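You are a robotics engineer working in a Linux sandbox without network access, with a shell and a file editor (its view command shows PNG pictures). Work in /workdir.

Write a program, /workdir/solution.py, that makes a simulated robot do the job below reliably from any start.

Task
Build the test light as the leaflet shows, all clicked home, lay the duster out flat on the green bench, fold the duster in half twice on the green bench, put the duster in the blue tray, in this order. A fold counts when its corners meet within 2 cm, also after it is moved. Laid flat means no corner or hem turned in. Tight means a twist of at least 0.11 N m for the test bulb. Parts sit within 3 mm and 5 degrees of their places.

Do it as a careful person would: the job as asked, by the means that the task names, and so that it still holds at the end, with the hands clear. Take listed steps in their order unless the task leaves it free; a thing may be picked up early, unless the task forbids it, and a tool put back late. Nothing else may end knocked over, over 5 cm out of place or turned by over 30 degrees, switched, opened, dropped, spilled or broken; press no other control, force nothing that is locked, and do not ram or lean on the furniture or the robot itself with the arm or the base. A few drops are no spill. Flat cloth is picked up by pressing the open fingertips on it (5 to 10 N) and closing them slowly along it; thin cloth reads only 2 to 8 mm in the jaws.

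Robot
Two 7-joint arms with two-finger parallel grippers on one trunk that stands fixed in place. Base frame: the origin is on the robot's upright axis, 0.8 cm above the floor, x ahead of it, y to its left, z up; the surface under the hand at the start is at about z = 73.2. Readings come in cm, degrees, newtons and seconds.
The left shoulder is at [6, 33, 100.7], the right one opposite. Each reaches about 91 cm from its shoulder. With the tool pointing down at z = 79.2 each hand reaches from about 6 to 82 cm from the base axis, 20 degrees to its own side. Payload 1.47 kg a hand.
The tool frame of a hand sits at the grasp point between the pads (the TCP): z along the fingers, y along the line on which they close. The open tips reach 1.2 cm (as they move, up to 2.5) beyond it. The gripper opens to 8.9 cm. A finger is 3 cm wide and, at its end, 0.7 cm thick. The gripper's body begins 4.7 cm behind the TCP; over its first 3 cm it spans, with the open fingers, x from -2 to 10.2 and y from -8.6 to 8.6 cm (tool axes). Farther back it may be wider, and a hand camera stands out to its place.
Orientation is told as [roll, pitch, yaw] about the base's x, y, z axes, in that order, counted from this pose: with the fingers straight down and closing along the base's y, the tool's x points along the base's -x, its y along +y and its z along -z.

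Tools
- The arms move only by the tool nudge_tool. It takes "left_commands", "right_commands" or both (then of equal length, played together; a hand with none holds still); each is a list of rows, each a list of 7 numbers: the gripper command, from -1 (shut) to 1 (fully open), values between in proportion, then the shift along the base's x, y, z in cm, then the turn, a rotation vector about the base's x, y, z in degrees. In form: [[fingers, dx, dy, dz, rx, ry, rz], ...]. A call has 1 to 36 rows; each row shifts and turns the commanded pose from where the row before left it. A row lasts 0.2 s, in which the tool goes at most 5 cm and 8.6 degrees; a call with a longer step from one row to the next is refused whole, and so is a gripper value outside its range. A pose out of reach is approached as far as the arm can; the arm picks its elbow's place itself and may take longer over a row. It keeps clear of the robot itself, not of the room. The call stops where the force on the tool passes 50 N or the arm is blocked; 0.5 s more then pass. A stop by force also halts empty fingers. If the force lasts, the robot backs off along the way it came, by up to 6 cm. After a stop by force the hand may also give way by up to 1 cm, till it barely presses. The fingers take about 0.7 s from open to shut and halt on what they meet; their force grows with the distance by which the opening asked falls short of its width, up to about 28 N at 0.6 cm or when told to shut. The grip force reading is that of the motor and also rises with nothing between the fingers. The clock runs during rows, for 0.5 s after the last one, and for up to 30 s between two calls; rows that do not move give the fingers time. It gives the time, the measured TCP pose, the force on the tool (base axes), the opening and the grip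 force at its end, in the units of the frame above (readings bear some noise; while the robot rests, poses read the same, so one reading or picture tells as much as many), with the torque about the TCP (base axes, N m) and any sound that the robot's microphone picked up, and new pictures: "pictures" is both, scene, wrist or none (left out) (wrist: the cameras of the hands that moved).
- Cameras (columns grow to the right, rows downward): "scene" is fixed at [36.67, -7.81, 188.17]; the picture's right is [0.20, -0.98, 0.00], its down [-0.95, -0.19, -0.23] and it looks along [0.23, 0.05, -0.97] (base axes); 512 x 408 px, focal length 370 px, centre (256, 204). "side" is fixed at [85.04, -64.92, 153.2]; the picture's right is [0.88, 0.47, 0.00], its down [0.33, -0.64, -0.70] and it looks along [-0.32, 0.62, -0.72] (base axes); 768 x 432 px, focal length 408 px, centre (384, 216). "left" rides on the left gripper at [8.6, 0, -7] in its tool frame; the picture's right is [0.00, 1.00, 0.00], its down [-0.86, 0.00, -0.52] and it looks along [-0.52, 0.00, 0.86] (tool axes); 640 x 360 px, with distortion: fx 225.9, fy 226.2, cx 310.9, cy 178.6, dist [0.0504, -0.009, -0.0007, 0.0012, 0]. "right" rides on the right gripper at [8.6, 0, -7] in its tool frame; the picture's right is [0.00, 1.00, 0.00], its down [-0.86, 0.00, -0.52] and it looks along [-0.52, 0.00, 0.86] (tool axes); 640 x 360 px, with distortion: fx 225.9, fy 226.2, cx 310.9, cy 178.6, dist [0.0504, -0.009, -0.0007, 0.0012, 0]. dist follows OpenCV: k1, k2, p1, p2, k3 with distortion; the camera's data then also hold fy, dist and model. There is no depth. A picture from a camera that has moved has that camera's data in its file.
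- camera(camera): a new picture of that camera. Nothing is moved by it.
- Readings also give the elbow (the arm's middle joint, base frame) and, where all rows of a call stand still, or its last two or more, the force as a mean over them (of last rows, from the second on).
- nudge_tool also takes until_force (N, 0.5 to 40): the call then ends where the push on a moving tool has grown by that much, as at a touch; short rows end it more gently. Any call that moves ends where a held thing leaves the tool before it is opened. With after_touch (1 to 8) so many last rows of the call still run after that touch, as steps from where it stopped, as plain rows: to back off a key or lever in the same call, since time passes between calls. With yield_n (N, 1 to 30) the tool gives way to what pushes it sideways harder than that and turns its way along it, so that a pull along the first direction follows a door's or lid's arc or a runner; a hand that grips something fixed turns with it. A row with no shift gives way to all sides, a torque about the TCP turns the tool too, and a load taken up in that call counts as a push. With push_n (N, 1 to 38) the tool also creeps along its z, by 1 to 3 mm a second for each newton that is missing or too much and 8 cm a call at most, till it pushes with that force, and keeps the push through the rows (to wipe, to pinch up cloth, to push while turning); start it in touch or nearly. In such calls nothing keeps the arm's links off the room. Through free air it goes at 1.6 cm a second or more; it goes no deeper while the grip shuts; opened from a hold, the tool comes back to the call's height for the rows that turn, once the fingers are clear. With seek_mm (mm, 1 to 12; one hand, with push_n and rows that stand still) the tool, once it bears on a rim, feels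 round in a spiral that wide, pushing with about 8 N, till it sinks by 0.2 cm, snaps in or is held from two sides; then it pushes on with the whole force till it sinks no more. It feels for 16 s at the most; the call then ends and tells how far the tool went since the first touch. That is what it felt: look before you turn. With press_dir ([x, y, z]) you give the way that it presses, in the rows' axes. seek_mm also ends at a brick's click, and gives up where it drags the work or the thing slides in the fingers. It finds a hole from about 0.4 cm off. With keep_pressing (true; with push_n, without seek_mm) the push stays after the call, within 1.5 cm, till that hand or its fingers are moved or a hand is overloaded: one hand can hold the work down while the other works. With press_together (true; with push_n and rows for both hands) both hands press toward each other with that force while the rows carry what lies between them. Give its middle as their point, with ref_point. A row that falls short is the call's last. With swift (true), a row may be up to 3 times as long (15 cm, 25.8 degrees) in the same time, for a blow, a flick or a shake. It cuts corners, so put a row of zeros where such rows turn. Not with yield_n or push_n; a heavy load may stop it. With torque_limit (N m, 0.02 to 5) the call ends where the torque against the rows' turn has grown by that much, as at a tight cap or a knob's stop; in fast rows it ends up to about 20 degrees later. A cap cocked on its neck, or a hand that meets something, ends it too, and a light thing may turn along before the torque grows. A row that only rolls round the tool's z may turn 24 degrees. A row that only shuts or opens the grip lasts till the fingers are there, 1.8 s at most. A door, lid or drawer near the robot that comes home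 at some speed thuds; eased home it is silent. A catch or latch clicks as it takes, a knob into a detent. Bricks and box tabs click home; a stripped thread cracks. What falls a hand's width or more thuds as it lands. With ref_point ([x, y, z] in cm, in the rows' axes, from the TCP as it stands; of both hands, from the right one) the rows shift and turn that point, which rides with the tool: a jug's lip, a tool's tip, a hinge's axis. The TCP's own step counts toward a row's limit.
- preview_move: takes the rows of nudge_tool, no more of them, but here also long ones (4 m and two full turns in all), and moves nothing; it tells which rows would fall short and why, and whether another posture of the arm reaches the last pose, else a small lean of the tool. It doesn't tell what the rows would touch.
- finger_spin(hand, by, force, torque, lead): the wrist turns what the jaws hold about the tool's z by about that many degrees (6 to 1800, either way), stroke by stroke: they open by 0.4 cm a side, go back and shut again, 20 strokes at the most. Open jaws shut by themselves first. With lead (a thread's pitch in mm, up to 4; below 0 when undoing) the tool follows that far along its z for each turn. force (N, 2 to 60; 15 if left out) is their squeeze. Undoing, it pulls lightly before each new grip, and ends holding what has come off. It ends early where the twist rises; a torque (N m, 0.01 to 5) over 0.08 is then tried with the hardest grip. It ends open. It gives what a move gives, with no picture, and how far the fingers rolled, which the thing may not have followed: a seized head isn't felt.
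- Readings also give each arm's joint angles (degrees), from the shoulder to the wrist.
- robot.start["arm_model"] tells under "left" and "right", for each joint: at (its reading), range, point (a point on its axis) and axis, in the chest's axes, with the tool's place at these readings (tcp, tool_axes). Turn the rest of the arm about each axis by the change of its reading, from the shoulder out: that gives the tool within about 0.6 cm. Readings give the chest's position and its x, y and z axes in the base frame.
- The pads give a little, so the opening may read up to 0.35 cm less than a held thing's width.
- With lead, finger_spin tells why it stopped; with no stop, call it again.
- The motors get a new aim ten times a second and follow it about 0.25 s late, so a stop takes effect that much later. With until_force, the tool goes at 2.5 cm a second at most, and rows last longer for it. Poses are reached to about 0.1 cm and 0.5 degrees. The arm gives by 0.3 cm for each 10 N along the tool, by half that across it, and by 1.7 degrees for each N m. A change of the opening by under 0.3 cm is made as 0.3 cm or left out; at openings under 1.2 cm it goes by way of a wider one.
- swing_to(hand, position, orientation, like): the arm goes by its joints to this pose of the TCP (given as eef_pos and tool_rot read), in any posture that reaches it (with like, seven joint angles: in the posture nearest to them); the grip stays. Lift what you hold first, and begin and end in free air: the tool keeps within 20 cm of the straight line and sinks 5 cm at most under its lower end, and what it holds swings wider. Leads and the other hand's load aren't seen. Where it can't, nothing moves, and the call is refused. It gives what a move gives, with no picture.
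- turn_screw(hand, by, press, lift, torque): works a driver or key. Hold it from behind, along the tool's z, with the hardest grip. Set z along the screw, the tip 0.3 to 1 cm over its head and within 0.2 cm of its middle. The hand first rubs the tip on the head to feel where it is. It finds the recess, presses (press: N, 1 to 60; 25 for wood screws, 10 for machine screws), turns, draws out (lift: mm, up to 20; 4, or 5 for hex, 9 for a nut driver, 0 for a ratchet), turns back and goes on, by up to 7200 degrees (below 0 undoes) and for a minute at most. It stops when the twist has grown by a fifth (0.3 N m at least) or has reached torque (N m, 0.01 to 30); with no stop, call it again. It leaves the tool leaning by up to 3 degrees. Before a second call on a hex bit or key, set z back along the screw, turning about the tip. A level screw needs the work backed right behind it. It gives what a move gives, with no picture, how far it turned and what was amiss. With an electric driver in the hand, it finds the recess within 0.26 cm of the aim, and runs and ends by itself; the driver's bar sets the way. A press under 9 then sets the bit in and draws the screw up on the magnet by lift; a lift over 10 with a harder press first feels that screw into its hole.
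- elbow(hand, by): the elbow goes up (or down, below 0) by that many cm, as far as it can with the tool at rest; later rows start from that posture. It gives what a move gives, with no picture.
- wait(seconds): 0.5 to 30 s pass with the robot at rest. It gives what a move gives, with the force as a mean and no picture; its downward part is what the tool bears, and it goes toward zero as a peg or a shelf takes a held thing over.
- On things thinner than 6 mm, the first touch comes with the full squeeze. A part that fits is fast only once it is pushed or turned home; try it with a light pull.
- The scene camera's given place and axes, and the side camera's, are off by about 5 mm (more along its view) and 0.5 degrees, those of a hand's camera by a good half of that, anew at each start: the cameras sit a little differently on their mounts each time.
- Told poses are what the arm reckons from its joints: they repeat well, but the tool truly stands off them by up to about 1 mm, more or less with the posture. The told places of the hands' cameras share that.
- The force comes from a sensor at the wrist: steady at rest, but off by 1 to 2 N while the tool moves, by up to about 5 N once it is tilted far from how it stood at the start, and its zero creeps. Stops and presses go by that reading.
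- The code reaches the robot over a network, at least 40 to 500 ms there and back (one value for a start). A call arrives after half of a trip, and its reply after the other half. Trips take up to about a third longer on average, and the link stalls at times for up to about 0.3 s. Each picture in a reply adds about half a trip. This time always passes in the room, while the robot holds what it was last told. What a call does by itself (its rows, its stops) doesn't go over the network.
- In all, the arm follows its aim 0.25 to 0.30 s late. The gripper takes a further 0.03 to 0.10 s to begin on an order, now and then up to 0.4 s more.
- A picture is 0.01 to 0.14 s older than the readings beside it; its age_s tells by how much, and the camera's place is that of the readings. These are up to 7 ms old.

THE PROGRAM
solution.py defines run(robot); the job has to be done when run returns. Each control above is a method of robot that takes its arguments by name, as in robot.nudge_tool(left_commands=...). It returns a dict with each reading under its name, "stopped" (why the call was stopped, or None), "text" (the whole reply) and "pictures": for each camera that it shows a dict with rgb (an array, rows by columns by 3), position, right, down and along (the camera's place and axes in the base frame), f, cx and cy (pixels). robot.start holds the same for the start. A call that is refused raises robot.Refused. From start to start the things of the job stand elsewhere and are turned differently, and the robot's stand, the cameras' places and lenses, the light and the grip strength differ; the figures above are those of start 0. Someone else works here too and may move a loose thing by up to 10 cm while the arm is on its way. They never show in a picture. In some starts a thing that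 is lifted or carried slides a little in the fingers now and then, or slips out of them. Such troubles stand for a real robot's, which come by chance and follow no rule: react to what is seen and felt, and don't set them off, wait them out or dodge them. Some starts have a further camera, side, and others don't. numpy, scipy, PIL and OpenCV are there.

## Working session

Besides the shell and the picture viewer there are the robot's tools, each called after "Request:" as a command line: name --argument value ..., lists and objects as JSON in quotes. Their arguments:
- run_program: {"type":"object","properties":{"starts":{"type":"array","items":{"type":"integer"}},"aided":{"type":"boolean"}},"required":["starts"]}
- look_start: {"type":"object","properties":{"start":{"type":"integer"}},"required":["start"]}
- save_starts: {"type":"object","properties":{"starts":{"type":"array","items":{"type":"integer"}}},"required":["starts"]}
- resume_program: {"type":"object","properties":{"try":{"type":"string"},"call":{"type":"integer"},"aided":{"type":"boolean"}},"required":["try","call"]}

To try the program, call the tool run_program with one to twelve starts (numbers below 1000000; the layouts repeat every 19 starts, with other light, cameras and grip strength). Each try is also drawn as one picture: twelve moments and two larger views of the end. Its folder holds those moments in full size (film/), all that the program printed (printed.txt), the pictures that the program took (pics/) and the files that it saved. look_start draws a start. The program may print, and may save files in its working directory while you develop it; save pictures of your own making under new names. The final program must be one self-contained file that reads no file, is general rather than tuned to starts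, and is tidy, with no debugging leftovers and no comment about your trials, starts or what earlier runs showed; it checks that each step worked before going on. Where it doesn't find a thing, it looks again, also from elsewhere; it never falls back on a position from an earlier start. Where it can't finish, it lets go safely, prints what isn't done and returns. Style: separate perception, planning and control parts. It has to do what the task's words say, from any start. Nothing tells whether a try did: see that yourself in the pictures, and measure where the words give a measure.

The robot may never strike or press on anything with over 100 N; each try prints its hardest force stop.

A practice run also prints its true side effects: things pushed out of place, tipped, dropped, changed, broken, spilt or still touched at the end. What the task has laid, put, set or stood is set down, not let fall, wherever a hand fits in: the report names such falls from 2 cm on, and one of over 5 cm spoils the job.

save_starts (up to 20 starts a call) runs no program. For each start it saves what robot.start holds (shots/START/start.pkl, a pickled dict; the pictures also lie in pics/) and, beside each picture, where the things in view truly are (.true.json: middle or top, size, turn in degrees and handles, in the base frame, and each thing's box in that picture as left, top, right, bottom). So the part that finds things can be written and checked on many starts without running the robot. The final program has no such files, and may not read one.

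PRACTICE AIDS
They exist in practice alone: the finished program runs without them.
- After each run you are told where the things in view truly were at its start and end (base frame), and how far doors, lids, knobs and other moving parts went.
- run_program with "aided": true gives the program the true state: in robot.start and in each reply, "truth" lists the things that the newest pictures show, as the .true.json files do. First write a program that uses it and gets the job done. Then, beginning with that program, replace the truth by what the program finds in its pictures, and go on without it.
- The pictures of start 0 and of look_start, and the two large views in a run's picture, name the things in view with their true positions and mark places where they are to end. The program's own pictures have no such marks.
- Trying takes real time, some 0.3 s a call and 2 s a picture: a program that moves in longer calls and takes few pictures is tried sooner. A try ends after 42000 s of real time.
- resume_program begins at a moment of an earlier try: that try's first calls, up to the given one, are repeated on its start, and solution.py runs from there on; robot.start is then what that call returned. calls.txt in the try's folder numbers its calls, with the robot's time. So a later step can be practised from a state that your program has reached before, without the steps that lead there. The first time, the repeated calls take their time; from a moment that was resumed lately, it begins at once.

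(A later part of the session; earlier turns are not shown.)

```bash
cd /workdir && sed -n 34,200p src/45_space.py; sed -n 1,200p src/40_arm.py; sed -n 122,196p src/60_hand.py
```

```text
    def elbow_room(self, hand, joints):
        """How far the arm's middle joints keep from the wall."""
        return self.wall - apply(inverse(hand.frame), hand.arm.chain(joints)[1][:, 2:6])[..., 1].max(1)

    def strain(self, hand, poses):
        """A cost for holding each pose: it grows near the arm's limits and its setbacks, and is infinite beyond them.

        To get through a straight wrist, an arm throws its elbow out to the side that the fingers point away from.
        """
        poses = np.asarray(poses)
        joints, reached = hand.arm.solve(hand.frame @ poses)
        spare = np.minimum(joints - hand.arm.low, hand.arm.high - joints)
        spare[:, 3] = np.minimum(joints[:, 3] - 33, 183 - joints[:, 3])
        room = self.elbow_room(hand, joints)
        cost = np.sum(np.maximum(30 - spare, 0) ** 2, 1) / 300 + 8 * (room < 12.5) * (13.5 - room)
        leftward = np.sum(heading(hand.outward(poses[:, :3, 3]) + 90) * poses[:, :2, 2], 1)
        is_wall_in_reach = (leftward < 0.02) & (self.wall - hand.shoulder[1] < 45)
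        is_straight = joints[:, 5] < np.where(np.abs(joints[:, 4]) < 70, 4, 7)
        cost += self.straight_wrist_cost * is_straight * np.where(is_wall_in_reach, 8, 1)
        grief = sum(np.exp(-np.sum((poses - setback) ** 2 * (4, 4, 4, 1 / 30), (1, 2))) for setback in hand.setbacks)
        return np.where(reached & (spare[:, 3] > 5) & (room > 11) & (grief < 1.5), cost + 4 * grief, np.inf)

    def cheapest(self, options, costs, opening, margin, roomy, lowest):
        """Index and cost of the cheapest option (a list of poses) that is clear of everything; a narrow gap costs more."""
        choice = None
        for index in np.argsort(costs):
            if costs[index] < lowest:
                gap = self.clearance(options[index], opening).min()
                cost = costs[index] + 3 * max(roomy - gap, 0)
                if gap >= margin and cost < lowest:
                    choice, lowest = index, cost
        return choice, lowest

    def best(self, hand, options, costs, opening, margin, roomy=1.0, lowest=np.inf):
        """Index and cost of the cheapest option that the hand reaches clear of everything."""
        options, costs = np.asarray(options), np.asarray(costs, float)
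        order, choice = np.argsort(costs), None
        for first in range(0, len(order), 40):
            batch = order[first:first + 40]
            batch = batch[costs[batch] < lowest]
            if not len(batch):
                break
            strains = self.strain(hand, options[batch].reshape(-1, 4, 4)).reshape(len(batch), -1).max(1)
            index, lowest = self.cheapest(options[batch], costs[batch] + strains, opening, margin, roomy, lowest)
            choice = choice if index is None else batch[index]
        return choice, lowest

    def passable(self, hand, postures, opening, margin, load=None):
        """Whether the hand keeps clear of the obstacles, and the elbow of the wall, in all the postures."""
        if postures is None:
            return False
        room, poses = self.elbow_room(hand, postures), inverse(hand.frame) @ hand.arm.chain(postures)[0]
        return room.min() > min(12, room[0] - 0.3) and self.clearance(poses, opening, load).min() >= margin

    def ways_up(self, hand, pose, joints, opening, load):
        """Poses in free air that the hand gets to from `pose` in a straight line, each with its usual posture."""
        margin = min(1.0, self.clearance([pose], opening, load)[0] - 0.25)
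        inward, ways = at_height(-heading(hand.outward(pose[:3, 3])), 0), []
        slants = [0 * inward, 0.3 * inward, -0.3 * inward, (0, -0.4, 0), 0.8 * inward]
        for rise in [0] + [level - pose[2, 3] for level in (9, 12, 15, 19, 23, 28) if level > pose[2, 3] + 1]:
            tops = np.array([shifted(pose, rise * (UP + slant)) for slant in slants])
            for top in tops[self.clearance(tops, opening, load) > 2]:
                postures = hand.arm.follow(joints, hand.frame @ np.array(hand.way(pose, top, 1.5)) if rise else ())
                if self.passable(hand, postures, opening, margin, load):
                    ways.append((top, postures[-1]))
                    break
        return ways

    def can_swing(self, hand, start, end, load):
        """Whether the way by the joints is clear between two stops, each a pose with its posture."""
        count = int(np.abs(start[1] - end[1]).max() / 7 + length((start[0] - end[0])[:3, 3]) / 3) + 2
        return self.passable(hand, np.linspace(start[1], end[1], count), hand.opening, 2, load)

    def detours(self, hand, goal):
        """Stops in the free air nearer to the shoulder, halfway round to the goal."""
        outwards = np.array([hand.outward(pose[:3, 3]) for pose in (hand.aim, goal)])
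        roll = wrap([azimuth_and_lean(pose)[0] for pose in (hand.aim, goal)] - outwards).mean()
        poses = np.array([pose_of(at_height(hand.shoulder[:2] + heading(outward) * reach, 22), attitude(outward + roll))
                          for reach in (48, 40) for outward in (outwards.mean(), *outwards)])
        return [(pose, posture) for pose, posture, reached in zip(poses, *hand.arm.solve(hand.frame @ poses)) if reached]

    def route(self, hand, goal, opening, load, direct):
        """The stops of the easiest clear way to the goal: straight up to the first, swings to the others, and down."""
        usual, final = hand.arm.solve(hand.frame @ np.array([hand.aim, goal]))[0]
        ups = (self.ways_up(hand, hand.aim, hand.read("joint angles"), hand.opening, load)
               or self.ways_up(hand, hand.aim, usual, hand.opening, load))
        downs = self.ways_up(hand, goal, final, opening, load)
        for stops in sorted(itertools.product(ups, downs), key=swing_cost):
            if direct and self.can_swing(hand, *stops, load):
                return stops
        for detour in self.detours(hand, goal):
            up, down = (next((end for end in ends if self.can_swing(hand, end, detour, load)), None) for ends in (ups, downs))
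            if up and down:
                return up, detour, down
        raise NoWay("there is no clear way for the hand")

    def parking(self, hand):
        """A pose in which the hand is out of the other one's way."""
        poses = np.array([pose_of(at_height(hand.shoulder[:2] + heading(angle) * reach, 25), attitude(angle))
                          for angle in range(-45, 46, 5) for reach in (38, 45)])
        costs = np.abs(poses[:, 1, 3] - (50 if hand.side == "left" else -42)) / 5 + np.maximum(poses[:, 0, 3] + 12, 0) / 8
        choice, _ = self.best(hand, poses[:, None], costs, FULL_OPENING, 2.5)
        if choice is None:
            raise Mishap("there is no room to park the hand")
        return poses[choice]

    def hides(self, eyes, target):
        """Whether an obstacle stands between each eye and the target."""
        lines = target + unit(eyes - target)[:, None] * np.arange(1.5, 14, 0.5)[:, None]
        return self.tree.query(lines, distance_upper_bound=1)[0].min(1) < 0.9

    def viewpoint(self, hand, points, distance, direction=UP, roll=None):
        """A tool pose from which the camera sees the points, from about that distance and direction."""
        target = np.mean(points, 0)
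        outward, camera = hand.outward(target), hand.camera_model()
        unhidden = cv2.erode(camera.unhidden, np.ones((15, 15), np.uint8))
        sights = unit([(x, y, 1) for x in (0, -0.4, 0.4) for y in (-0.2, -0.42, 0.03)]) @ hand.mount[:3, :3].T
        present = wrap(azimuth_and_lean(hand.aim)[0] - outward)
        poses, costs = [], []
        for azimuth in range(-140, 141, 20):
            side, away = heading(outward + azimuth), heading(outward)
            turning = abs(azimuth - present) / 150 if roll is None else abs(azimuth - roll) / 25
            for lean, sight, far in itertools.product((0 * side, 18 * side, 35 * side, -15 * side, 20 * away, 38 * away),
                                                      sights, (1, 1.25)):
                rotation = attitude(outward + azimuth, lean)
                ray = rotation @ sight
                poses.append(pose_of(target - ray * distance * far - rotation @ hand.mount[:3, 3], rotation))
                costs.append(turning + length(lean) / 70 + 12 * length(ray + unit(direction)) ** 2 + 5 * (far - 1)
                             + abs(sight[1]))
        poses, costs = np.array(poses), np.array(costs)
        seen = camera.sample(unhidden, (np.asarray(points) - poses[:, None, :3, 3]) @ poses[:, :3, :3]).mean(1)
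        costs += 3 * self.hides((poses @ hand.mount)[:, :3, 3], target) + 40 * (1 - seen)
        costs[poses[:, 2, 3] < 6] = np.inf
        choice, _ = self.best(hand, poses[:, None], costs, FULL_OPENING, 1.5)
        if choice is None:
            raise Mishap("the hand's camera can't be brought there")
        return poses[choice]


# ======================================================================================
# Planning
# ======================================================================================


class Arm:
    """Kinematics of one arm in the base frame, for many postures at once."""

    def __init__(self, start, side):
        model, chest = start["arm_model"][side], np.array(start["chest position"])
        self.zero = np.array(model["at"])
        self.low, self.high = np.array(model["range"]).T
        self.points, self.axes = np.array(model["point"]) + chest, unit(model["axis"])
        self.tool = pose_of(np.array(model["tcp"]) + chest, turn(turn_vector(np.array(model["tool_axes"]).T)))
        self.shoulder = self.points[0]

    def chain(self, joints):
        """Tool poses, joint places and joint axes for postures of shape (n, 7)."""
        motion = np.broadcast_to(np.eye(4), (len(joints), 4, 4))
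        places, axes = [], []
        for point, axis, angle in zip(self.points, self.axes, (joints - self.zero).T):
            places.append(motion[:, :3, :3] @ point + motion[:, :3, 3])
            axes.append(motion[:, :3, :3] @ axis)
            rotation = turn(angle[:, None] * axis)
            motion = motion @ pose_of(point - rotation @ point, rotation)
        return motion @ self.tool, np.stack(places, 1), np.stack(axes, 1)

    def refine(self, joints, poses, rounds, ease=np.ones(7)):
        """Moves the postures toward the tool poses, and tells which get there with room to spare."""
        for _ in range(rounds):
            tool, places, axes = self.chain(joints)
            twist = np.radians(turn_vector(poses[:, :3, :3] @ np.swapaxes(tool[:, :3, :3], 1, 2)))
            error = np.concatenate([(poses[:, :3, 3] - tool[:, :3, 3]) / 30, twist], 1)
            rates = np.concatenate([np.cross(axes, tool[:, None, :3, 3] - places) / 30, axes], 2) * ease[:, None]
            normal = rates @ np.swapaxes(rates, 1, 2) + 1e-3 * np.eye(7)
            step = ease * np.degrees(np.linalg.solve(normal, rates @ error[..., None])[..., 0])
            joints = joints + step * np.minimum(1, 20 / (np.abs(step).max(1, keepdims=True) + 1e-9))
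        inside = np.all((joints > self.low + 3) & (joints < self.high - 3), 1)
        return joints, inside & (length(error) < 2e-3) & (joints[:, 3] > 24)

    def solve(self, poses):
        """Elbow-up postures for tool poses (n, 4, 4), and which of them are reached."""
        joints = np.tile([0.0, 15, 0, 105, 0, 60, 0], (len(poses), 1))
        wrist = poses[:, :3, 3] - 24 * poses[:, :3, 2]
        joints[:, 0] = bearing(wrist - self.shoulder) * np.sign(self.axes[0, 2])
        tool, _, axes = self.chain(joints)
        roll = np.swapaxes(tool[:, :3, :3], 1, 2) @ poses[:, :3, :3]
        sense = np.sign(np.sum(axes[:, 6] * tool[:, :3, 2], 1))
        joints[:, 6] = sense * np.degrees(np.arctan2(roll[:, 1, 0] - roll[:, 0, 1], roll[:, 0, 0] + roll[:, 1, 1]))
        return self.refine(joints, poses, 16, np.array([1, 1, 0.5, 1, 1, 1, 1]))

    def follow(self, joints, poses):
        """The postures that the arm passes from `joints` along the poses, or None if it can't follow them."""
        postures = [np.array([joints], float)]
        for pose in poses:
            posture, reached = self.refine(postures[-1], pose[None], 4)
            if not reached[0]:
                return None
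            postures.append(posture)
        return np.concatenate(postures)


    @property
    def aim(self):
        """The pose that the next row starts from."""
        if self.commanded is not None and length(self.commanded[:3, 3] - self.read("eef_pos")) < 0.25:
            return inverse(self.frame) @ self.commanded
        return self.pose

    @property
    def opening(self):
        return float(self.read("gripper_width"))

    @property
    def shoulder(self):
        return apply(inverse(self.frame), self.arm.shoulder)

    @property
    def stands(self):
        """Points on this arm's foot, and on the other arm's foot and shoulder."""
        return apply(inverse(self.frame), np.concatenate([STAND + self.arm.shoulder, OTHER_ARM + self.arm.shoulder * (1, -1, 1)]))

    def outward(self, point):
        return bearing(np.asarray(point)[..., :2] - self.shoulder[:2])

    def way(self, start, end, step, least=1):
        """Poses from start to end, turning the wrist the way round that keeps it off its stops."""
        ends = []
        for pose in (start, end):
            (azimuth, lean), middle = azimuth_and_lean(pose), self.outward(pose[:3, 3])
            ends.append(np.r_[pose[:3, 3], middle + wrap(azimuth - middle), lean])
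        change = ends[1] - ends[0]
        count = int(np.ceil(max(least, length(change[:3]) / step, (abs(change[3]) + length(change[4:])) / 8.4)))
        return [pose_of(s[:3], attitude(s[3], s[4:])) for s in np.linspace(*ends, count + 1)[1:]]

    def row(self, start, end, opening=None):
        """One row of a move, in the robot's axes."""
        if opening is not None:
            self.asked = opening
        shift = self.frame[:3, :3] @ (end[:3, 3] - start[:3, 3])
        twist = self.frame[:3, :3] @ turn_vector(end[:3, :3] @ start[:3, :3].T)
        return [float(v) for v in (np.clip(2 * self.asked / FULL_OPENING - 1, -1, 1), *shift, *twist)]

    def move(self, *stations, **options):
        return Team(self).move(*([station] for station in stations), **options)

    def fingers(self, *openings, **options):
        return Team(self).fingers(*openings, **options)

    def nudge(self, shift=(0, 0, 0), twist=(0, 0, 0), count=1, **options):
        """Shifts and turns the commanded pose by so much in all, in `count` rows."""
        step = pose_of(np.divide(shift, count), turn(np.divide(twist, count)))
        if self.commanded is not None:
            before = inverse(self.frame) @ self.commanded
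            self.commanded = self.frame @ pose_of(before[:3, 3] + shift, turn(twist) @ before[:3, :3])
        return Team(self).play([[self.row(np.eye(4), step)]] * count, **options)

    def swing(self, pose, posture):
        """Goes to the pose by the joints."""
        target, self.commanded = self.frame @ pose, None
        angles = Rotation.from_matrix(target[:3, :3] @ TOOL_DOWN).as_euler("xyz", degrees=True)
        reply = self.link.call("swing_to", hand=self.side, position=target[:3, 3].tolist(),
                               orientation=angles.tolist(), like=posture.tolist())
        if reply["stopped"]:
            raise Mishap(reply["stopped"])
        self.commanded = target

    @contextmanager
    def venturing(self, pose, mishaps=Mishap):
        """Notes the pose as a setback if it ends in such a mishap, so that later plans try something else."""
        try:
            yield
        except mishaps:
            self.setbacks.append(pose)
            raise

    def travel(self, space, goal, opening=None, load=None):
```

```bash
cd /workdir && ls runs/189_start225/*.state; grep -ac "refused" runs/1[5-7]*_start*/log.txt | grep -v ":0" | tr '\n' ' '; cat > dev/sw.py <<'E'
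import sys; sys.path.insert(0,'dev')
from st import *
np.set_printoptions(suppress=True,precision=1,linewidth=200)
c,S=state('189_start225/bridge'); h=c.left
R=turn(UP*-17)@turn((0,-90,0)); P=pose_of(np.array([1.99,16.05,.7])-R[:,2]*1.1,R); print(tilt_of(P),bearing(-P[:3,2]),h.shoulder,S.high,h.arm.low,h.arm.high)
S.poses[PROBE]=P
t=TransferPlanner(S,h,PROBE,P).step(h); pick=t.start@t.grip; place=t.goal@t.grip
print(azimuth_and_lean(pick),azimuth_and_lean(place),h.outward(pick[:3,3]))
a,b=raised(pick,3.5),raised(place,1.5); J=h.arm.solve(h.frame@np.array([a,b]))[0]; print(J)
T=h.frame@a; rd=c.link.reading=dict(c.link.reading); rd['left_eef_pos']=T[:3,3]; rd['left_tool_rot']=Rotation.from_matrix(T[:3,:3]@TOOL_DOWN).as_euler('xyz',degrees=True); rd['left_joint angles']=J[0]; rd['left_gripper_width']=1.4
sp=S.space(without=[PROBE]); load=apply(inverse(t.grip),PROBE.skin[::4]); st=sp.route(h,b,1.4,load,True)
for p,j in st: print(p[:3,3],j)
L=np.linspace(st[0][1],st[-1][1],9); print((inverse(h.frame)@h.arm.chain(L)[0])[:,:3,3]); print(sp.elbow_room(h,L))
print(h.arm.follow(J[0],h.frame@np.array(h.way(a,st[0][0],2)+h.way(st[0][0],st[-1][0],2)))[::2])
E
python dev/sw.py
```

```text
runs/189_start225/bridge.state
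runs/189_start225/bulb.state
runs/189_start225/holder.state
runs/189_start225/neon.state
runs/189_start225/ring.state
runs/189_start225/switch.state
runs/189_start225/terminal.state
runs/158_start76/log.txt:3 runs/158_start77/log.txt:2 runs/158_start78/log.txt:7 runs/158_start79/log.txt:2 runs/158_start80/log.txt:2 runs/158_start84/log.txt:2 runs/158_start85/log.txt:1 runs/158_start86/log.txt:1 runs/158_start88/log.txt:2 runs/158_start91/log.txt:3 runs/158_start96/log.txt:10 runs/160_start77/log.txt:2 runs/160_start80/log.txt:3 runs/160_start81/log.txt:3 runs/160_start82/log.txt:1 runs/160_start83/log.txt:2 runs/160_start86/log.txt:3 runs/160_start87/log.txt:1 runs/160_start89/log.txt:3 runs/160_start90/log.txt:1 runs/160_start92/log.txt:2 runs/160_start93/log.txt:4 runs/160_start94/log.txt:4 runs/162_start100/log.txt:41 runs/162_start101/log.txt:2 runs/162_start102/log.txt:3 runs/162_start103/log.txt:6 runs/162_start83/log.txt:3 runs/162_start87/log.txt:2 runs/162_start92/log.txt:2 runs/162_start93/log.txt:3 runs/162_start95/log.txt:3 runs/162_start97/log.txt:4 runs/162_start98/log.txt:3 runs/162_start99/log.txt:1 runs/165_start100/log.txt:4 runs/165_start104/log.txt:2 runs/165_start105/log.txt:3 runs/165_start106/log.txt:3 runs/165_start107/log.txt:3 runs/165_start108/log.txt:1 runs/165_start109/log.txt:3 runs/165_start110/log.txt:2 runs/165_start111/log.txt:1 runs/165_start112/log.txt:3 runs/165_start113/log.txt:3 runs/165_start115/log.txt:2 runs/168_start109/log.txt:4 runs/168_start111/log.txt:6 runs/168_start114/log.txt:1 runs/168_start119/log.txt:1 runs/168_start120/log.txt:10 runs/168_start121/log.txt:3 runs/168_start126/log.txt:2 runs/168_start130/log.txt:2 runs/168_start134/log.txt:2 runs/170_start145/log.txt:1 runs/171_start116/log.txt:4 runs/171_start126/log.txt:4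 runs/171_start128/log.txt:3 runs/171_start147/log.txt:3 runs/171_start149/log.txt:3 runs/171_start152/log.txt:3 runs/171_start154/log.txt:4 runs/171_start157/log.txt:3 runs/171_start158/log.txt:2 runs/171_start159/log.txt:1 runs/171_start160/log.txt:3 runs/171_start164/log.txt:3 runs/176_start167/log.txt:1 runs/179_start167/log.txt:2 89.99999999999999 -17.0 [-39.2  31.8  26.5] [48.  68.2] [-175. -116. -175.   -3. -175.  -95. -175.] [175. 118. 175. 181. 175. 178. 175.]
(np.float64(-17.000000000000004), array([ 49.7, -15.2])) (np.float64(179.41412183973765), array([38. , -0.4])) -21.085874938957396
[[   2.9   25.8   10.8  166.    10.3  -64.    -3.3]
 [  11.9    8.5   -4.1  144.1 -127.2   14.5  -35.8]]
[ 0.1 16.6 19. ] [  2.8 -16.8  12.4 171.7  12.7 -27.1  -2.3]
[ 1.3 16.  19. ] [  16.8  -19.4   -9.2  154.1  -61.    16.7 -106. ]
[[ 0.1 16.6 19. ]
 [-0.2 14.1 18.8]
 [-0.7 12.2 18.5]
 [-1.1 11.1 18.3]
 [-1.4 10.8 18. ]
 [-1.3 11.2 17.9]
 [-0.9 12.3 17.9]
 [-0.  13.9 18.2]
 [ 1.3 16.  19. ]]
[34.5 34.2 33.9 33.6 33.3 33.  32.6 32.3 32. ]
[[   2.9   25.8   10.8  166.    10.3  -64.    -3.3]
 [   2.5   13.7   11.9  169.1   11.4  -55.    -2.9]
 [   2.4    1.    12.6  171.1   12.   -44.3   -2.4]
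 [   2.6  -11.2   12.6  171.8   12.4  -32.8   -2.1]
 [  -0.1  -17.4   15.6  171.3   12.8  -25.3   -9.2]
 [  -6.1  -18.9   21.5  170.4   11.5  -21.9  -22.1]
 [ -11.7  -20.5   26.4  169.6    8.1  -18.5  -33.4]
 [ -16.3  -22.1   29.7  168.6    2.9  -15.3  -43.6]
 [ -19.5  -23.3   31.4  167.5   -3.4  -12.2  -53.1]
 [ -21.4  -24.1   31.9  166.3  -10.2   -9.2  -62.5]
 [ -22.1  -24.4   31.3  164.8  -17.1   -6.2  -71.9]
 [ -21.6  -24.2   29.8  163.1  -23.9   -3.1  -81.4]
 [ -19.8  -23.6   27.4  161.3  -30.2    0.3  -91.5]
 [ -16.7  -22.6   24.1  159.5  -35.5    3.9 -102.3]
 [ -12.6  -21.5   20.4  157.7  -39.3    7.6 -114.3]]
```

```bash
cd /workdir && python - <<'E'
import glob,re,collections
C=collections.Counter(); 
for f in sorted(glob.glob('runs/1[5-8][0-9]_start*/log.txt')):
    if int(f[5:8])<158: continue
    L=open(f,errors='ignore').read().splitlines(); plan=None
    for i,l in enumerate(L):
        m=re.search(r'plan (left|right) (\d+)>(\d+)',l)
        if m:
            j=i+1
            while j<len(L) and not re.search(r'plan |inspect| set ',L[j]): j+=1
            seg=' '.join(L[i+1:j]); kind=(m[1],'righting' if int(m[2])>40 else 'plain')
            if 'took' not in seg: continue
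            post=seg.split('took')[1]; ref='refused' in post; bad='STOPPED' in post or 'PRINT' in post
            C[kind+('ref' if ref else 'ok','bad' if bad else 'good')]+=1
            if ref: print(f[5:-8],int(f[5:-8].split('start')[1])%19,l.split('plan')[1][:12],l.split(' to ')[1],bad, re.findall(r'STOPPED (.{0,80})',post)[:1])
for k in sorted(C): print(k,C[k])
E
```

```text
158_start76 0  right 61>29 [-8.  17.5] False []
158_start76 0  right 8>8 w [-6.9 17.5] False []
158_start76 0  right 61>29 [-8.  17.5] False []
158_start77 1  right 61>29 [-11. -11.] False []
158_start77 1  left 57>33  [-8. 16.] False []
158_start78 2  right 33>47 [0.  5.2] True []
158_start78 2  right 24>56 [0.  5.2] False []
158_start78 2  right 61>29 [-8.5 16. ] False []
158_start78 2  right 61>29 [-7.  17.5] False []
158_start78 2  right 61>29 [-7.  17.5] False []
158_start79 3  right 8>8 w [ 0.  -0.5] False []
158_start79 3  right 57>33 [-11.   -0.5] False []
158_start80 4  right 61>29 [-7.5 25. ] False []
158_start80 4  right 57>33 [-9.  14.5] False []
158_start84 8  right 24>56 [0.  5.2] False []
158_start84 8  right 61>29 [-11.5  -2. ] False []
158_start85 9  right 61>29 [-9.5 14.5] False []
158_start88 12  right 61>29 [-11.    5.5] False []
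158_start88 12  right 61>29 [-11.  31.] False []
158_start91 15  right 16>16 [-11.2  12.3] False []
158_start91 15  right 61>29 [-12.  13.] False []
158_start91 15  right 61>29 [-12.    5.5] False []
158_start96 1  right 61>29 [-9.5 14.5] False []
158_start96 1  right 52>38 [-9.5 16. ] False []
158_start96 1  right 61>29 [-8. 16.] False []
160_start77 1  right 61>29 [-11. -11.] False []
160_start77 1  left 61>29  [-3.5 16. ] False []
160_start80 4  right 61>29 [-8. 25.] False []
160_start80 4  right 61>29 [-8. 25.] False []
160_start80 4  right 57>33 [-9.5 14.5] False []
160_start81 5  right 61>29 [-11.  13.] False []
160_start81 5  right 57>33 [-11.  13.] False []
160_start81 5  right 61>29 [-11.   11.5] False []
160_start82 6  right 61>29 [-11.   11.5] False []
160_start83 7  right 16>16 [-4.1 16.5] False []
160_start83 7  right 61>29 [-5. 16.] False []
160_start86 10  right 57>33 [14.5 -9.5] False []
160_start86 10  right 61>29 [-11.   11.5] False []
160_start89 13  left 52>38  [-4.5 16. ] False []
160_start89 13  left 57>33  [-4.5 16. ] False []
160_start89 13  left 57>33  [-4.5 16. ] False []
160_start90 14  right 61>29 [-9.  14.5] False []
160_start92 16  left 57>33  [ 3.5 16. ] False []
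160_start93 17  right 57>33 [-9.  20.5] False []
160_start93 17  right 57>33 [-9.  20.5] False []
160_start93 17  right 57>33 [-9.  20.5] False []
160_start93 17  right 61>29 [-6. 16.] False []
160_start94 18  right 24>56 [0.  5.2] False []
160_start94 18  right 61>29 [-9.5 16. ] False []
160_start94 18  right 61>29 [-8. 16.] False []
160_start94 18  right 61>29 [-9.5 14.5] False []
162_start100 5  right 61>29 [-12.5  17.5] False []
162_start101 6  right 61>29 [-9.9 13. ] False []
162_start101 6  right 52>38 [-11.4   1. ] False []
162_start102 7  right 61>29 [-6.4 16. ] False []
162_start102 7  right 61>29 [-6.4 16. ] False []
162_start102 7  right 61>29 [-6.4 16. ] False []
162_start103 8  right 24>56 [0.  5.2] False []
162_start103 8  right 24>56 [0.  5.2] False []
162_start103 8  right 61>29 [-11.5  -2. ] False []
162_start103 8  right 61>29 [-11.5  11.5] False []
162_start103 8  right 61>29 [-11.5  -2. ] False []
162_start83 7  right 16>16 [-4.  15.7] False []
162_start83 7  right 61>29 [-5. 16.] False []
162_start83 7  right 61>29 [-5. 16.] False []
162_start87 11  right 24>56 [0.  5.2] False []
162_start87 11  right 52>38 [-6.8 17.5] False []
162_start92 16  left 52>38  [ 3.2 16. ] False []
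162_start92 16  left 57>33  [ 3.2 16. ] False []
162_start93 17  right 52>38 [-9.5 22. ] False []
162_start93 17  right 57>33 [-9.5 22. ] False []
162_start93 17  right 61>29 [-9.5 16. ] False []
162_start95 0  right 61>29 [-9. 16.] False []
162_start95 0  right 8>8 w [-6.4 17.5] False []
162_start95 0  right 61>29 [-7.5 17.5] False []
162_start97 2  right 33>47 [0.  5.2] False []
162_start97 2  right 61>29 [-8.5 16. ] False []
162_start97 2  right 61>29 [-7.  17.5] False []
162_start97 2  right 61>29 [-7.  17.5] False []
162_start98 3  right 24>56 [0.  5.2] False []
162_start98 3  right 57>33 [-9.4 14.5] False []
162_start98 3  right 61>29 [-9.4 14.5] False []
162_start99 4  right 61>29 [-6.8 25. ] False []
165_start100 5  right 57>33 [-12.5  17.5] False []
165_start100 5  right 61>29 [-11.   11.5] False []
165_start104 9  right 61>29 [-8.5 16. ] False []
165_start104 9  right 61>29 [-10.   14.5] False []
165_start105 10  right 61>29 [-10.  13.] False []
165_start105 10  right 61>29 [-10.  13.] False []
165_start105 10  right 61>29 [-10.  13.] False []
165_start106 11  right 24>56 [0.  5.2] False []
165_start106 11  right 61>29 [-8.1 16. ] False []
165_start106 11  right 61>29 [-8.1 16. ] False []
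165_start107 12  left 52>38  [-8.9 19. ] False []
165_start107 12  right 61>29 [-8.9 14.5] False []
165_start107 12  right 61>29 [-5.9 16. ] False []
165_start108 13  left 52>38  [-4.5 16. ] False []
165_start109 14  right 24>56 [0.  5.2] False []
165_start109 14  right 52>38 [-7. 16.] False []
165_start109 14  right 57>33 [-7. 16.] False []
165_start110 15  right 16>16 [-11.2  13.8] False []
165_start110 15  right 61>29 [-12.    5.5] False []
165_start111 16  left 33>47  [0.  5.2] False []
165_start112 17  right 16>16 [-8.9 22. ] False []
165_start112 17  right 61>29 [-10.  22.] False []
165_start112 17  right 61>29 [-7. 16.] False []
165_start113 18  right 24>56 [0.  5.2] False []
165_start113 18  right 61>29 [-6.4 16. ] False []
165_start113 18  right 61>29 [-6.4 16. ] False []
165_start115 1  left 61>29  [17.  20.5] False []
165_start115 1  left 61>29  [17.  20.5] False []
168_start109 14  right 24>56 [0.  5.2] False []
168_start109 14  right 52>38 [-7. 16.] False []
168_start109 14  right 52>38 [-7. 16.] False []
168_start109 14  right 57>33 [-7. 16.] False []
168_start111 16  left 33>47  [0.  5.2] False []
168_start111 16  left 24>24  [ 3.4 15.7] False []
168_start111 16  left 57>33  [ 2.3 16. ] True []
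168_start111 16  left 52>38  [ 2.3 16. ] False []
168_start114 0  right 61>29 [-12.  -2.] False []
168_start119 5  right 61>29 [-11.2  13. ] False []
168_start120 6  right 45>35 [0.  5.2] True []
168_start120 6  right 45>35 [0.  5.2] True []
168_start120 6  right 45>35 [0.  5.2] False []
168_start120 6  right 61>29 [-9.8 13. ] False []
168_start120 6  right 52>38 [-11.3   1. ] False []
168_start120 6  right 61>29 [-8.3 20.5] False []
168_start121 7  right 61>29 [-6. 16.] False []
168_start121 7  right 61>29 [-6. 16.] False []
168_start121 7  right 61>29 [-9.  14.5] False []
168_start126 12  right 52>38 [-11.8   7. ] False []
168_start130 16  left 52>38  [ 3.7 16. ] False []
168_start130 16  left 57>33  [ 3.7 16. ] False []
168_start134 1  left 24>56  [0.  5.2] False []
168_start134 1  left 61>29  [15.3 20.5] False []
170_start145 12  left 61>29  [-2.8 25. ] False []
171_start116 2  right 24>56 [0.  5.2] False []
171_start116 2  right 61>29 [-8. 16.] False []
171_start116 2  right 61>29 [-6.5 19. ] False []
171_start116 2  right 61>29 [-8. 16.] False []
171_start126 12  right 52>38 [-11.8   7. ] False []
171_start126 12  left 61>29  [-11.8   5.5] False []
171_start147 14  right 24>56 [0.  5.2] False []
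171_start147 14  right 61>29 [-6.9 16. ] False []
171_start147 14  right 57>36 [-6.9 16. ] False []
171_start149 16  left 33>47  [0.  5.2] False []
171_start149 16  left 52>38  [ 2.5 16. ] False []
171_start149 16  left 52>38  [ 2.5 16. ] False []
171_start152 0  right 61>29 [-7.2 17.5] False []
171_start152 0  right 8>8 w [-6.1 17.5] False []
171_start152 0  right 61>29 [-7.2 17.5] False []
171_start154 2  right 33>47 [0.  5.2] False []
171_start154 2  right 61>29 [-8.6 16. ] False []
171_start154 2  right 61>29 [-7.1 17.5] False []
171_start154 2  right 61>29 [-7.1 17.5] False []
171_start157 5  right 61>29 [-11.8  13. ] False []
171_start157 5  right 61>29 [-11.8  13. ] False []
171_start157 5  right 61>29 [-11.8   8.5] False []
171_start158 6  right 24>56 [0.  5.2] False []
171_start158 6  right 52>38 [-10.1  13. ] False []
171_start159 7  right 61>29 [-6. 16.] False []
171_start160 8  right 24>56 [0.  5.2] False []
171_start160 8  right 61>29 [-11.   11.5] False []
171_start160 8  right 61>29 [-11.   11.5] False []
171_start164 12  right 52>38 [-11.5   5.5] False []
171_start164 12  right 57>33 [-11.5   5.5] False []
189_start225 16  left 52>38  [ 3.5 16. ] False []
189_start225 16  left 52>38  [ 3.5 16. ] True ['stopped in row 22 (left hand): the held thing left the tool; the commanded pose ']
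189_start225 16  left 52>38  [ 3.5 16. ] False []
189_start225 16  left 57>33  [ 3.5 16. ] False []
('left', 'plain', 'ok', 'bad') 1
('left', 'plain', 'ok', 'good') 134
('left', 'plain', 'ref', 'good') 5
('left', 'righting', 'ok', 'good') 13
('left', 'righting', 'ref', 'bad') 2
('left', 'righting', 'ref', 'good') 23
('right', 'plain', 'ok', 'bad') 13
('right', 'plain', 'ok', 'good') 545
('right', 'plain', 'ref', 'bad') 1
('right', 'plain', 'ref', 'good') 26
('right', 'righting', 'ok', 'bad') 1
('right', 'righting', 'ok', 'good') 58
('right', 'righting', 'ref', 'bad') 2
('right', 'righting', 'ref', 'good') 111
```

```bash
cd /workdir && python - <<'E'
import glob
L=[l.split() for l in open('runs/188_start225/calls.txt')]
ps=sorted(int(f.split('/')[-1].split('_')[0]) for f in glob.glob('runs/188_start225/pics/*.png')); ps=[p for p in ps if p>0]
cams=[i for i,l in enumerate(L) if l[3]=='camera']; print(len(ps),len(cams)); ps=ps[-len(cams):]
for a,b,p in zip(cams,cams[1:],ps):
    if p in (435,464,492,521,547,575,616,654,684,709): print(p,'#%d'%(a+1),' '.join('%s%.1f'%(L[i][3][0],float(L[i][1])-float(L[i-1][1])) for i in range(a+1,b+1)))
E
```

```text
142 142
435 #387 n2.4 n1.6 n1.3 n1.4 s3.7 n1.7 w1.1 n2.7 n1.7 n1.3 s3.0 n2.3 w1.1 c0.1
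464 #415 n2.3 n1.7 n1.2 n1.6 s3.1 w1.1 n1.2 n1.1 n1.3 n1.2 n1.1 s1.7 n1.7 w1.1 c0.1
492 #442 n2.2 n1.6 n1.3 n1.1 s2.4 n1.0 w1.1 n2.7 n1.7 n1.2 s3.0 n2.3 w1.1 c0.1
521 #470 n2.1 n1.7 n1.3 s1.4 n1.1 w1.1 n2.7 n1.2 n1.3 s3.0 n1.4 w1.1 c0.2
547 #495 n2.1 n1.7 n1.2 s4.7 n1.1 w1.1 n2.7 n1.7 n1.2 s2.3 n2.1 w1.1 c0.1
575 #522 n2.4 n1.6 n1.3 n1.5 s2.8 w1.2 n1.1 n1.0 n1.3 n1.2 n1.3 s1.6 n1.9 w1.1 c0.1
616 #562 n2.2 n1.6 n1.3 n1.2 s2.1 n1.1 w1.1 n2.6 n1.5 n1.3 s3.0 n2.0 w1.2 c0.1
654 #599 n2.4 n1.7 n1.2 n1.5 s3.9 n1.4 w1.2 n2.5 n1.8 n1.4 n1.2 s1.8 n1.6 w1.2 c0.1
684 #628 n2.4 n1.7 n1.2 n1.3 s3.9 n1.5 w1.1 n2.5 n1.7 n1.3 n1.1 s1.7 n1.4 w1.2 c0.1
709 #652 n2.4 n1.6 n1.3 n1.9 n5.0 n2.1 w1.1 n2.6 n1.7 n1.2 n2.0 s2.5 n1.6 w1.2 c0.1
```

```bash
cd /workdir && cat > dev/sw.py <<'E'
import sys; sys.path.insert(0,'dev')
from st import *
np.set_printoptions(suppress=True,precision=1,linewidth=200)
c,S=state('189_start225/bridge'); h=c.left
R=turn(UP*166)@turn((0,-90,0)); P=pose_of(np.array([3.46,16.1,.7])-R[:,2]*1.1,R)
S.poses[PROBE]=P
t=TransferPlanner(S,h,PROBE,P).step(h); pick=t.start@t.grip; place=t.goal@t.grip
print(azimuth_and_lean(pick),azimuth_and_lean(place),h.outward(pick[:3,3]))
a,b=raised(pick,3.5),raised(place,1.5); J=h.arm.solve(h.frame@np.array([a,b]))[0]; print(J)
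T=h.frame@a; rd=c.link.reading=dict(c.link.reading); rd['left_eef_pos']=T[:3,3]; rd['left_tool_rot']=Rotation.from_matrix(T[:3,:3]@TOOL_DOWN).as_euler('xyz',degrees=True); rd['left_joint angles']=J[0]; rd['left_gripper_width']=1.4
sp=S.space(without=[PROBE]); load=apply(inverse(t.grip),PROBE.skin[::4]); st=sp.route(h,b,1.4,load,True)
for p,j in st: print(p[:3,3],j)
L=np.linspace(st[0][1],st[-1][1],9); Q=inverse(h.frame)@h.arm.chain(L)[0]; print(np.c_[Q[:,:3,3],bearing(Q[:,:3,0]),sp.clearance(Q,1.4,load)])
E
python dev/sw.py; grep -n "def swing_cost" -A6 src/*.py; grep -n "def let_go" -A28 src/60_hand.py
```

```text
(np.float64(166.0), array([23.3, -5.8])) (np.float64(-14.999999999999996), array([-23.2,   6.2])) -20.166604397268696
[[  10.1    7.    -7.5  149.6  -33.3   -0.7 -145.4]
 [   7.4   27.3    0.2  110.     2.1   66.6    3.7]]
[ 3.6 16.1 12. ] [   4.8   -3.4    2.1  150.3  -12.5    9.4 -162.8]
[ 1.9 16.   9. ] [  7.4  22.8   0.2 108.6   2.   72.5   3.9]
[[   3.6   16.1   12.   166.     3. ]
 [   4.2   16.6   11.  -170.1    3. ]
 [   4.5   16.9   10.2 -147.5    3. ]
 [   4.6   17.1    9.5 -125.3    3. ]
 [   4.4   17.2    9.  -103.     2.5]
 [   4.    17.1    8.7  -80.8    3. ]
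 [   3.5   16.9    8.6  -59.1    3. ]
 [   2.7   16.5    8.7  -37.5    3. ]
 [   1.9   16.     9.   -15.     3. ]]
src/45_space.py:1:def swing_cost(stops):
src/45_space.py-2-    """A low swing between two stops is quick, but one that twists the forearm may stray and is better made high up."""
src/45_space.py-3-    heights, twists = np.transpose([(pose[2, 3], posture[4]) for pose, posture in stops])
src/45_space.py-4-    return heights.sum() + 3 * np.maximum(19 - heights, 0).sum() * (np.ptp(twists) > 45)
src/45_space.py-5-
src/45_space.py-6-
src/45_space.py-7-class Space:
273:    def let_go(self):
274-        """Sets down whatever the hand may hold, opens it a little and lifts it clear."""
275-        if self.asked == 0 and self.opening > 0.12:
276-            with suppress(Mishap):
277-                self.rest()
278-                self.touch(raised(self.pose, -self.pose[2, 3]), 0, doubt=0, step=0.5)
279-            self.fingers(*[self.opening + 1.3] * 2)
280-        if self.pose[2, 3] < 13:
281-            with suppress(Mishap):
282-                self.move(raised(self.pose, 3), step=1)
283-
284-    def camera_model(self):
285-        """The hand's camera in the tool frame, with the fingers open."""
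286-        return View(self.link.robot.start["pictures"][self.side], self.mount, np.eye(4), FULL_OPENING)
287-
288-    def view(self):
289-        picture = self.link.call("camera", camera=self.side)["pictures"][self.side]
290-        tool = inverse(self.frame) @ View.told_pose(picture) @ inverse(self.told_mount)
291-        return View(picture, tool @ self.mount, tool, self.opening)
292-
293-
```

```bash
cd /workdir && python - <<'E'
import sys; sys.path.insert(0,'dev')
from ed import *
block('60',"                self.follow(space, space.route(self, goal, opening or self.opening, load, direct=True), load)","        if not np.allclose(self.aim, goal)",
'''                self.follow(space, goal, opening or self.opening, load, direct=True)
            except (NoWay, Refusal):
                self.raise_elbow(drift=45)
                self.follow(space, goal, opening or self.opening, load, direct=False)
''')
block('60',"    def follow(self, space, stops, load):","            try:\n                self.swing(pose, posture)",
'''    def follow(self, space, goal, opening, load, direct):
        """Goes up to a route's first stop and swings on to the others, or goes there straight if the swing is refused.

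        If the arm comes up in another posture than foreseen, it would swing another way, so the route is planned anew.
        """
        for _ in range(2):
            (pose, posture), *stops = space.route(self, goal, opening, load, direct)
            if not np.allclose(pose, self.aim):
                self.move(pose, step=3)
            if np.abs(self.read("joint angles") - posture).max() < 20:
                break
        for pose, posture in stops:
''')
import glob,re
for f in sorted(glob.glob('runs/1[3-8][0-9]_start*/log.txt')):
    if int(f[5:8])<135: continue
    s=open(f,errors='ignore').read(); g=[float(x) for x in re.findall(r'look \d+ #\d+ f2 ([\d.]+)',s)]; g1=re.findall(r'look \d+ #\d+ f1 ([\d.]+)',s)
    if g: print(f[5:-8].replace('_start',':'),g1[-1:],g,end=' ;; ') if max(g)>1.9 else print('.',end='')
E
grep -n "\.follow(" src/*.py
```

```text
135:39 ['0.57'] [16.42] ;; .135:42 ['0.42'] [2.18, 2.28, 2.77] ;; ....135:51 ['0.99'] [2.13, 1.99, 2.1] ;; 135:52 ['0.68'] [0.83, 1.1, 2.34] ;; 137:44 ['0.62'] [0.92, 0.88, 2.57] ;; 138:44 [] [0.88, 2.48] ;; .....141:66 ['3.04'] [3.26, 3.07, 3.3, 3.26, 3.49, 3.6, 3.35, 3.26, 3.07] ;; ..141:72 ['5.57'] [5.7, 5.72, 5.58, 5.56, 5.65] ;; .141:75 ['5.64'] [5.91, 5.9, 5.92, 5.96, 5.83] ;; .158:78 ['0.47'] [1.97, 1.96, 1.71] ;; .158:84 ['0.78'] [2.59, 2.57, 2.69] ;; ...158:96 ['6.71'] [6.67, 6.58, 6.7] ;; .160:77 ['1.32'] [1.85, 2.11, 1.42] ;; 160:80 ['1.54'] [3.02, 2.97, 3.05] ;; ....160:90 ['1.54'] [1.92, 1.2, 1.22] ;; 160:92 ['2.03'] [2.78, 2.86, 2.99, 3.16, 2.24] ;; ...............165:106 ['1.02'] [1.99, 2.14, 2.3] ;; ..165:109 ['3.18'] [3.37, 3.3, 2.35, 2.38, 2.82] ;; ...165:115 ['1.14'] [2.1, 2.33, 2.72] ;; .....168:121 ['1.81'] [1.77, 1.93, 1.41] ;; 168:130 ['0.73'] [1.91, 2.01, 1.56] ;; ...........175:163 ['0.99']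 [1.94, 2.06, 1.87] ;; .....176:180 ['1.92'] [1.88, 2.03, 1.72] ;; .......187:212 [] [9.53, 9.51, 10.16] ;; src/45_space.py:96:                postures = hand.arm.follow(joints, hand.frame @ np.array(hand.way(pose, top, 1.5)) if rise else ())
src/60_hand.py:70:            stop = self.follow(path, [opening] * len(path), **options)
src/60_hand.py:85:        stop = self.follow(path, widths[1:])
src/60_hand.py:94:        self.follow(path, [None] * len(path), push=4.5 + force_error)
src/60_hand.py:200:                self.follow(space, goal, opening or self.opening, load, direct=True)
src/60_hand.py:203:                self.follow(space, goal, opening or self.opening, load, direct=False)
src/60_hand.py:222:                straight = self.arm.follow(self.read("joint angles"), self.frame @ np.array(self.way(self.aim, pose, 2)))
```

```bash
cd /workdir && cat > dev/f2s.py <<'E'
import glob,re,numpy as np
np.set_printoptions(suppress=True,precision=2,linewidth=200)
rows=[]
for f in sorted(glob.glob('runs/1[6-9][0-9]_start*/log.txt')+glob.glob('runs/2[0-9][0-9]_start*/log.txt')):
    if int(f[5:8]) in (187,) or int(f[5:8])<int(__import__('sys').argv[1]): continue
    L=open(f,errors='ignore').read().splitlines(); i2=[i for i,l in enumerate(L) if re.search(r'look .* f2 ',l)]
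    i1=[i for i,l in enumerate(L) if re.search(r'look .* f1 ',l)]
    if not i2 or not i1: continue
    i=i2[0]; j=max(k for k in i1 if k<i); C=np.array(eval(re.search(r'\[\[.*\]\]',L[i])[0])); C1=np.array(eval(re.search(r'\[\[.*\]\]',L[j])[0]))
    seg=' '.join(L[j:i]); plan=re.findall(r'plan (\S+)',seg)[-1]; hem=re.findall(r'hem #\d+ \[.*?\] (\[\[.*?\]\])',seg)[-1]; sc=re.findall(r'scoop #\d+ \w ([\d.]+)',seg)[-1]
    G=float(re.search(r'f2 ([\d.]+)',L[i])[1]); G1=float(re.search(r'f1 ([\d.]+)',L[j])[1]); GE=float(re.search(r'f2 ([\d.]+)',L[i2[-1]])[1])
    rows.append((G1,G,GE,*np.ptp(C,axis=1)))
    if max(G,GE)>1.55: print(f[5:-8].replace('_start',':'),G1,G,GE,plan,sc,hem,(C-C.mean(1,keepdims=True)*[[1],[1],[0]]).round(1).tolist(),np.sign(C[:2].mean(1)))
R=np.array(rows); print(len(R),R.mean(0),np.median(R,0),(R>2).mean(0))
E
python dev/f2s.py 162
```

```text
162:97 0.65 1.62 1.52 l-0:0/25:10>30 0.21 [[-0.7, -0.6], [0.3, 0.5]] [[-0.2, 0.2, 0.0, -0.0], [-0.6, 0.9, 0.5, -0.7], [0.1, 0.1, 0.4, -0.0]] [-1.  1.]
165:106 1.02 1.99 2.3 l-0:0/25:10>24 0.19 [[-0.2, 0.1], [0.8, 0.8]] [[-0.8, 0.0, -0.1, 0.8], [-0.7, 0.3, 0.1, 0.4], [0.4, 0.2, 0.2, 0.1]] [-1.  1.]
165:107 1.75 1.75 1.81 l-0:0/25:10>30 0.21 [[1.0, 0.8], [0.1, -0.1]] [[0.3, -0.1, -1.0, 0.7], [0.1, -0.2, -0.2, 0.2], [0.3, 0.4, 0.2, 0.2]] [-1. -1.]
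165:108 1.68 1.62 1.73 l-0:0/25:10>30 0.2 [[0.2, -0.6], [-0.0, 0.1]] [[-0.2, 0.5, -0.1, -0.3], [-0.4, 0.6, -0.6, 0.2], [1.4, 0.7, -0.0, 1.4]] [-1. -1.]
165:109 3.18 3.37 2.82 l-0:0/25:10>24 0.21 [[0.6, 0.1], [0.0, 0.5]] [[2.3, -0.6, -0.8, -1.0], [-0.1, 0.2, 0.0, -0.1], [0.6, 0.1, 0.1, -0.0]] [-1. -1.]
165:115 1.14 2.1 2.72 l+0:0/25:10>30 0.2 [[1.1, -1.0], [-0.6, 0.0]] [[-0.6, -0.0, -0.2, 0.9], [0.9, -0.3, -0.2, -0.4], [0.7, 0.8, 0.1, 0.0]] [-1. -1.]
168:121 1.81 1.77 1.41 l-0:0/25:10>30 0.2 [[-0.4, 0.0], [0.2, 0.6]] [[-0.5, 0.8, -0.8, 0.3], [0.1, -0.5, 0.4, 0.1], [1.1, 0.1, -0.0, 1.2]] [-1.  1.]
168:130 0.73 1.91 1.56 l-10:0/20:-12>30 0.24 [[-0.4, -0.4], [-0.5, 0.1]] [[-0.4, -0.0, 0.2, 0.3], [0.7, 1.0, -0.8, -0.8], [0.2, 0.1, 0.4, 0.3]] [-1. -1.]
171:149 1.8 1.52 1.64 l-10:0/25:-12>30 0.19 [[0.8, -0.6], [-0.4, 0.2]] [[-0.0, -0.2, -0.6, 0.9], [-0.1, -0.1, 0.2, -0.1], [0.0, -0.1, 0.4, 0.2]] [-1. -1.]
175:163 0.99 1.94 1.87 l-0:0/25:10>24 0.21 [[0.2, -0.8], [-0.1, -0.1]] [[0.1, -0.2, 0.2, -0.2], [-0.9, 0.0, -0.2, 1.0], [0.0, 0.2, 0.2, 0.4]] [-1. -1.]
176:178 0.86 1.84 1.56 l-0:0/25:10>30 0.22 [[0.1, -0.2], [0.0, 0.1]] [[0.4, -0.5, -0.2, 0.2], [-0.9, 0.8, -0.0, 0.2], [0.1, 0.1, -0.0, 0.6]] [-1. -1.]
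176:180 1.92 1.88 1.72 l-10:0/25:10>24 0.2 [[-0.3, -0.9], [-0.7, -0.4]] [[-0.4, 0.6, -0.7, 0.5], [-0.1, 0.6, -0.6, 0.0], [1.5, 0.8, 0.0, 1.3]] [-1. -1.]
50 [0.98 1.18 1.09 0.8  0.78 0.44] [0.83 1.04 0.95 0.65 0.7  0.4 ] [0.02 0.04 0.06 0.02 0.   0.  ]
```

```bash
cd /workdir && cat >> dev/v.py <<'E'
_ro=Space.route; PREV=[None]
def ro(s,h,goal,o,load,direct):
    again=PREV[0] is not None and PREV[0][0] is goal and PREV[0][1]==direct
    if again: log('  REPLAN #%d'%_N[0],h.side[0],(h.read('joint angles')-PREV[0][2][0][1]).round(),'z',[round(p[2,3]) for p,_ in PREV[0][2]],'old ok',s.can_swing(h,(h.aim,h.read('joint angles')),PREV[0][2][1],load))
    PREV[0]=None; x=_ro(s,h,goal,o,load,direct); PREV[0]=goal,direct,x
    if again: log('   REPLAN to z',[round(p[2,3]) for p,_ in x])
    return x
Space.route=ro
E
./build.sh dev/trace.py dev/x1.py dev/v.py
```

```text
(no output)
```

Request:
run_program --starts '[225,206,222,210]' --aided true

```text
start 225: the simulator could not run this start; take another

start 206: the simulator could not run this start; take another

start 222: the simulator could not run this start; take another

start 210: the simulator could not run this start; take another
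```

```bash
cd /workdir; ls -d runs/19*; ls runs/190_start225 2>/dev/null; df -h /workdir /tmp | cat; python -c "import ast;ast.parse(open('solution.py').read())"
```

```text
Filesystem      Size  Used Avail Use% Mounted on
/dev/vda        252G   20G   62G  25% /
/dev/vda        252G   20G   62G  25% /ls: cannot access 'runs/19*': No such file or directory
```

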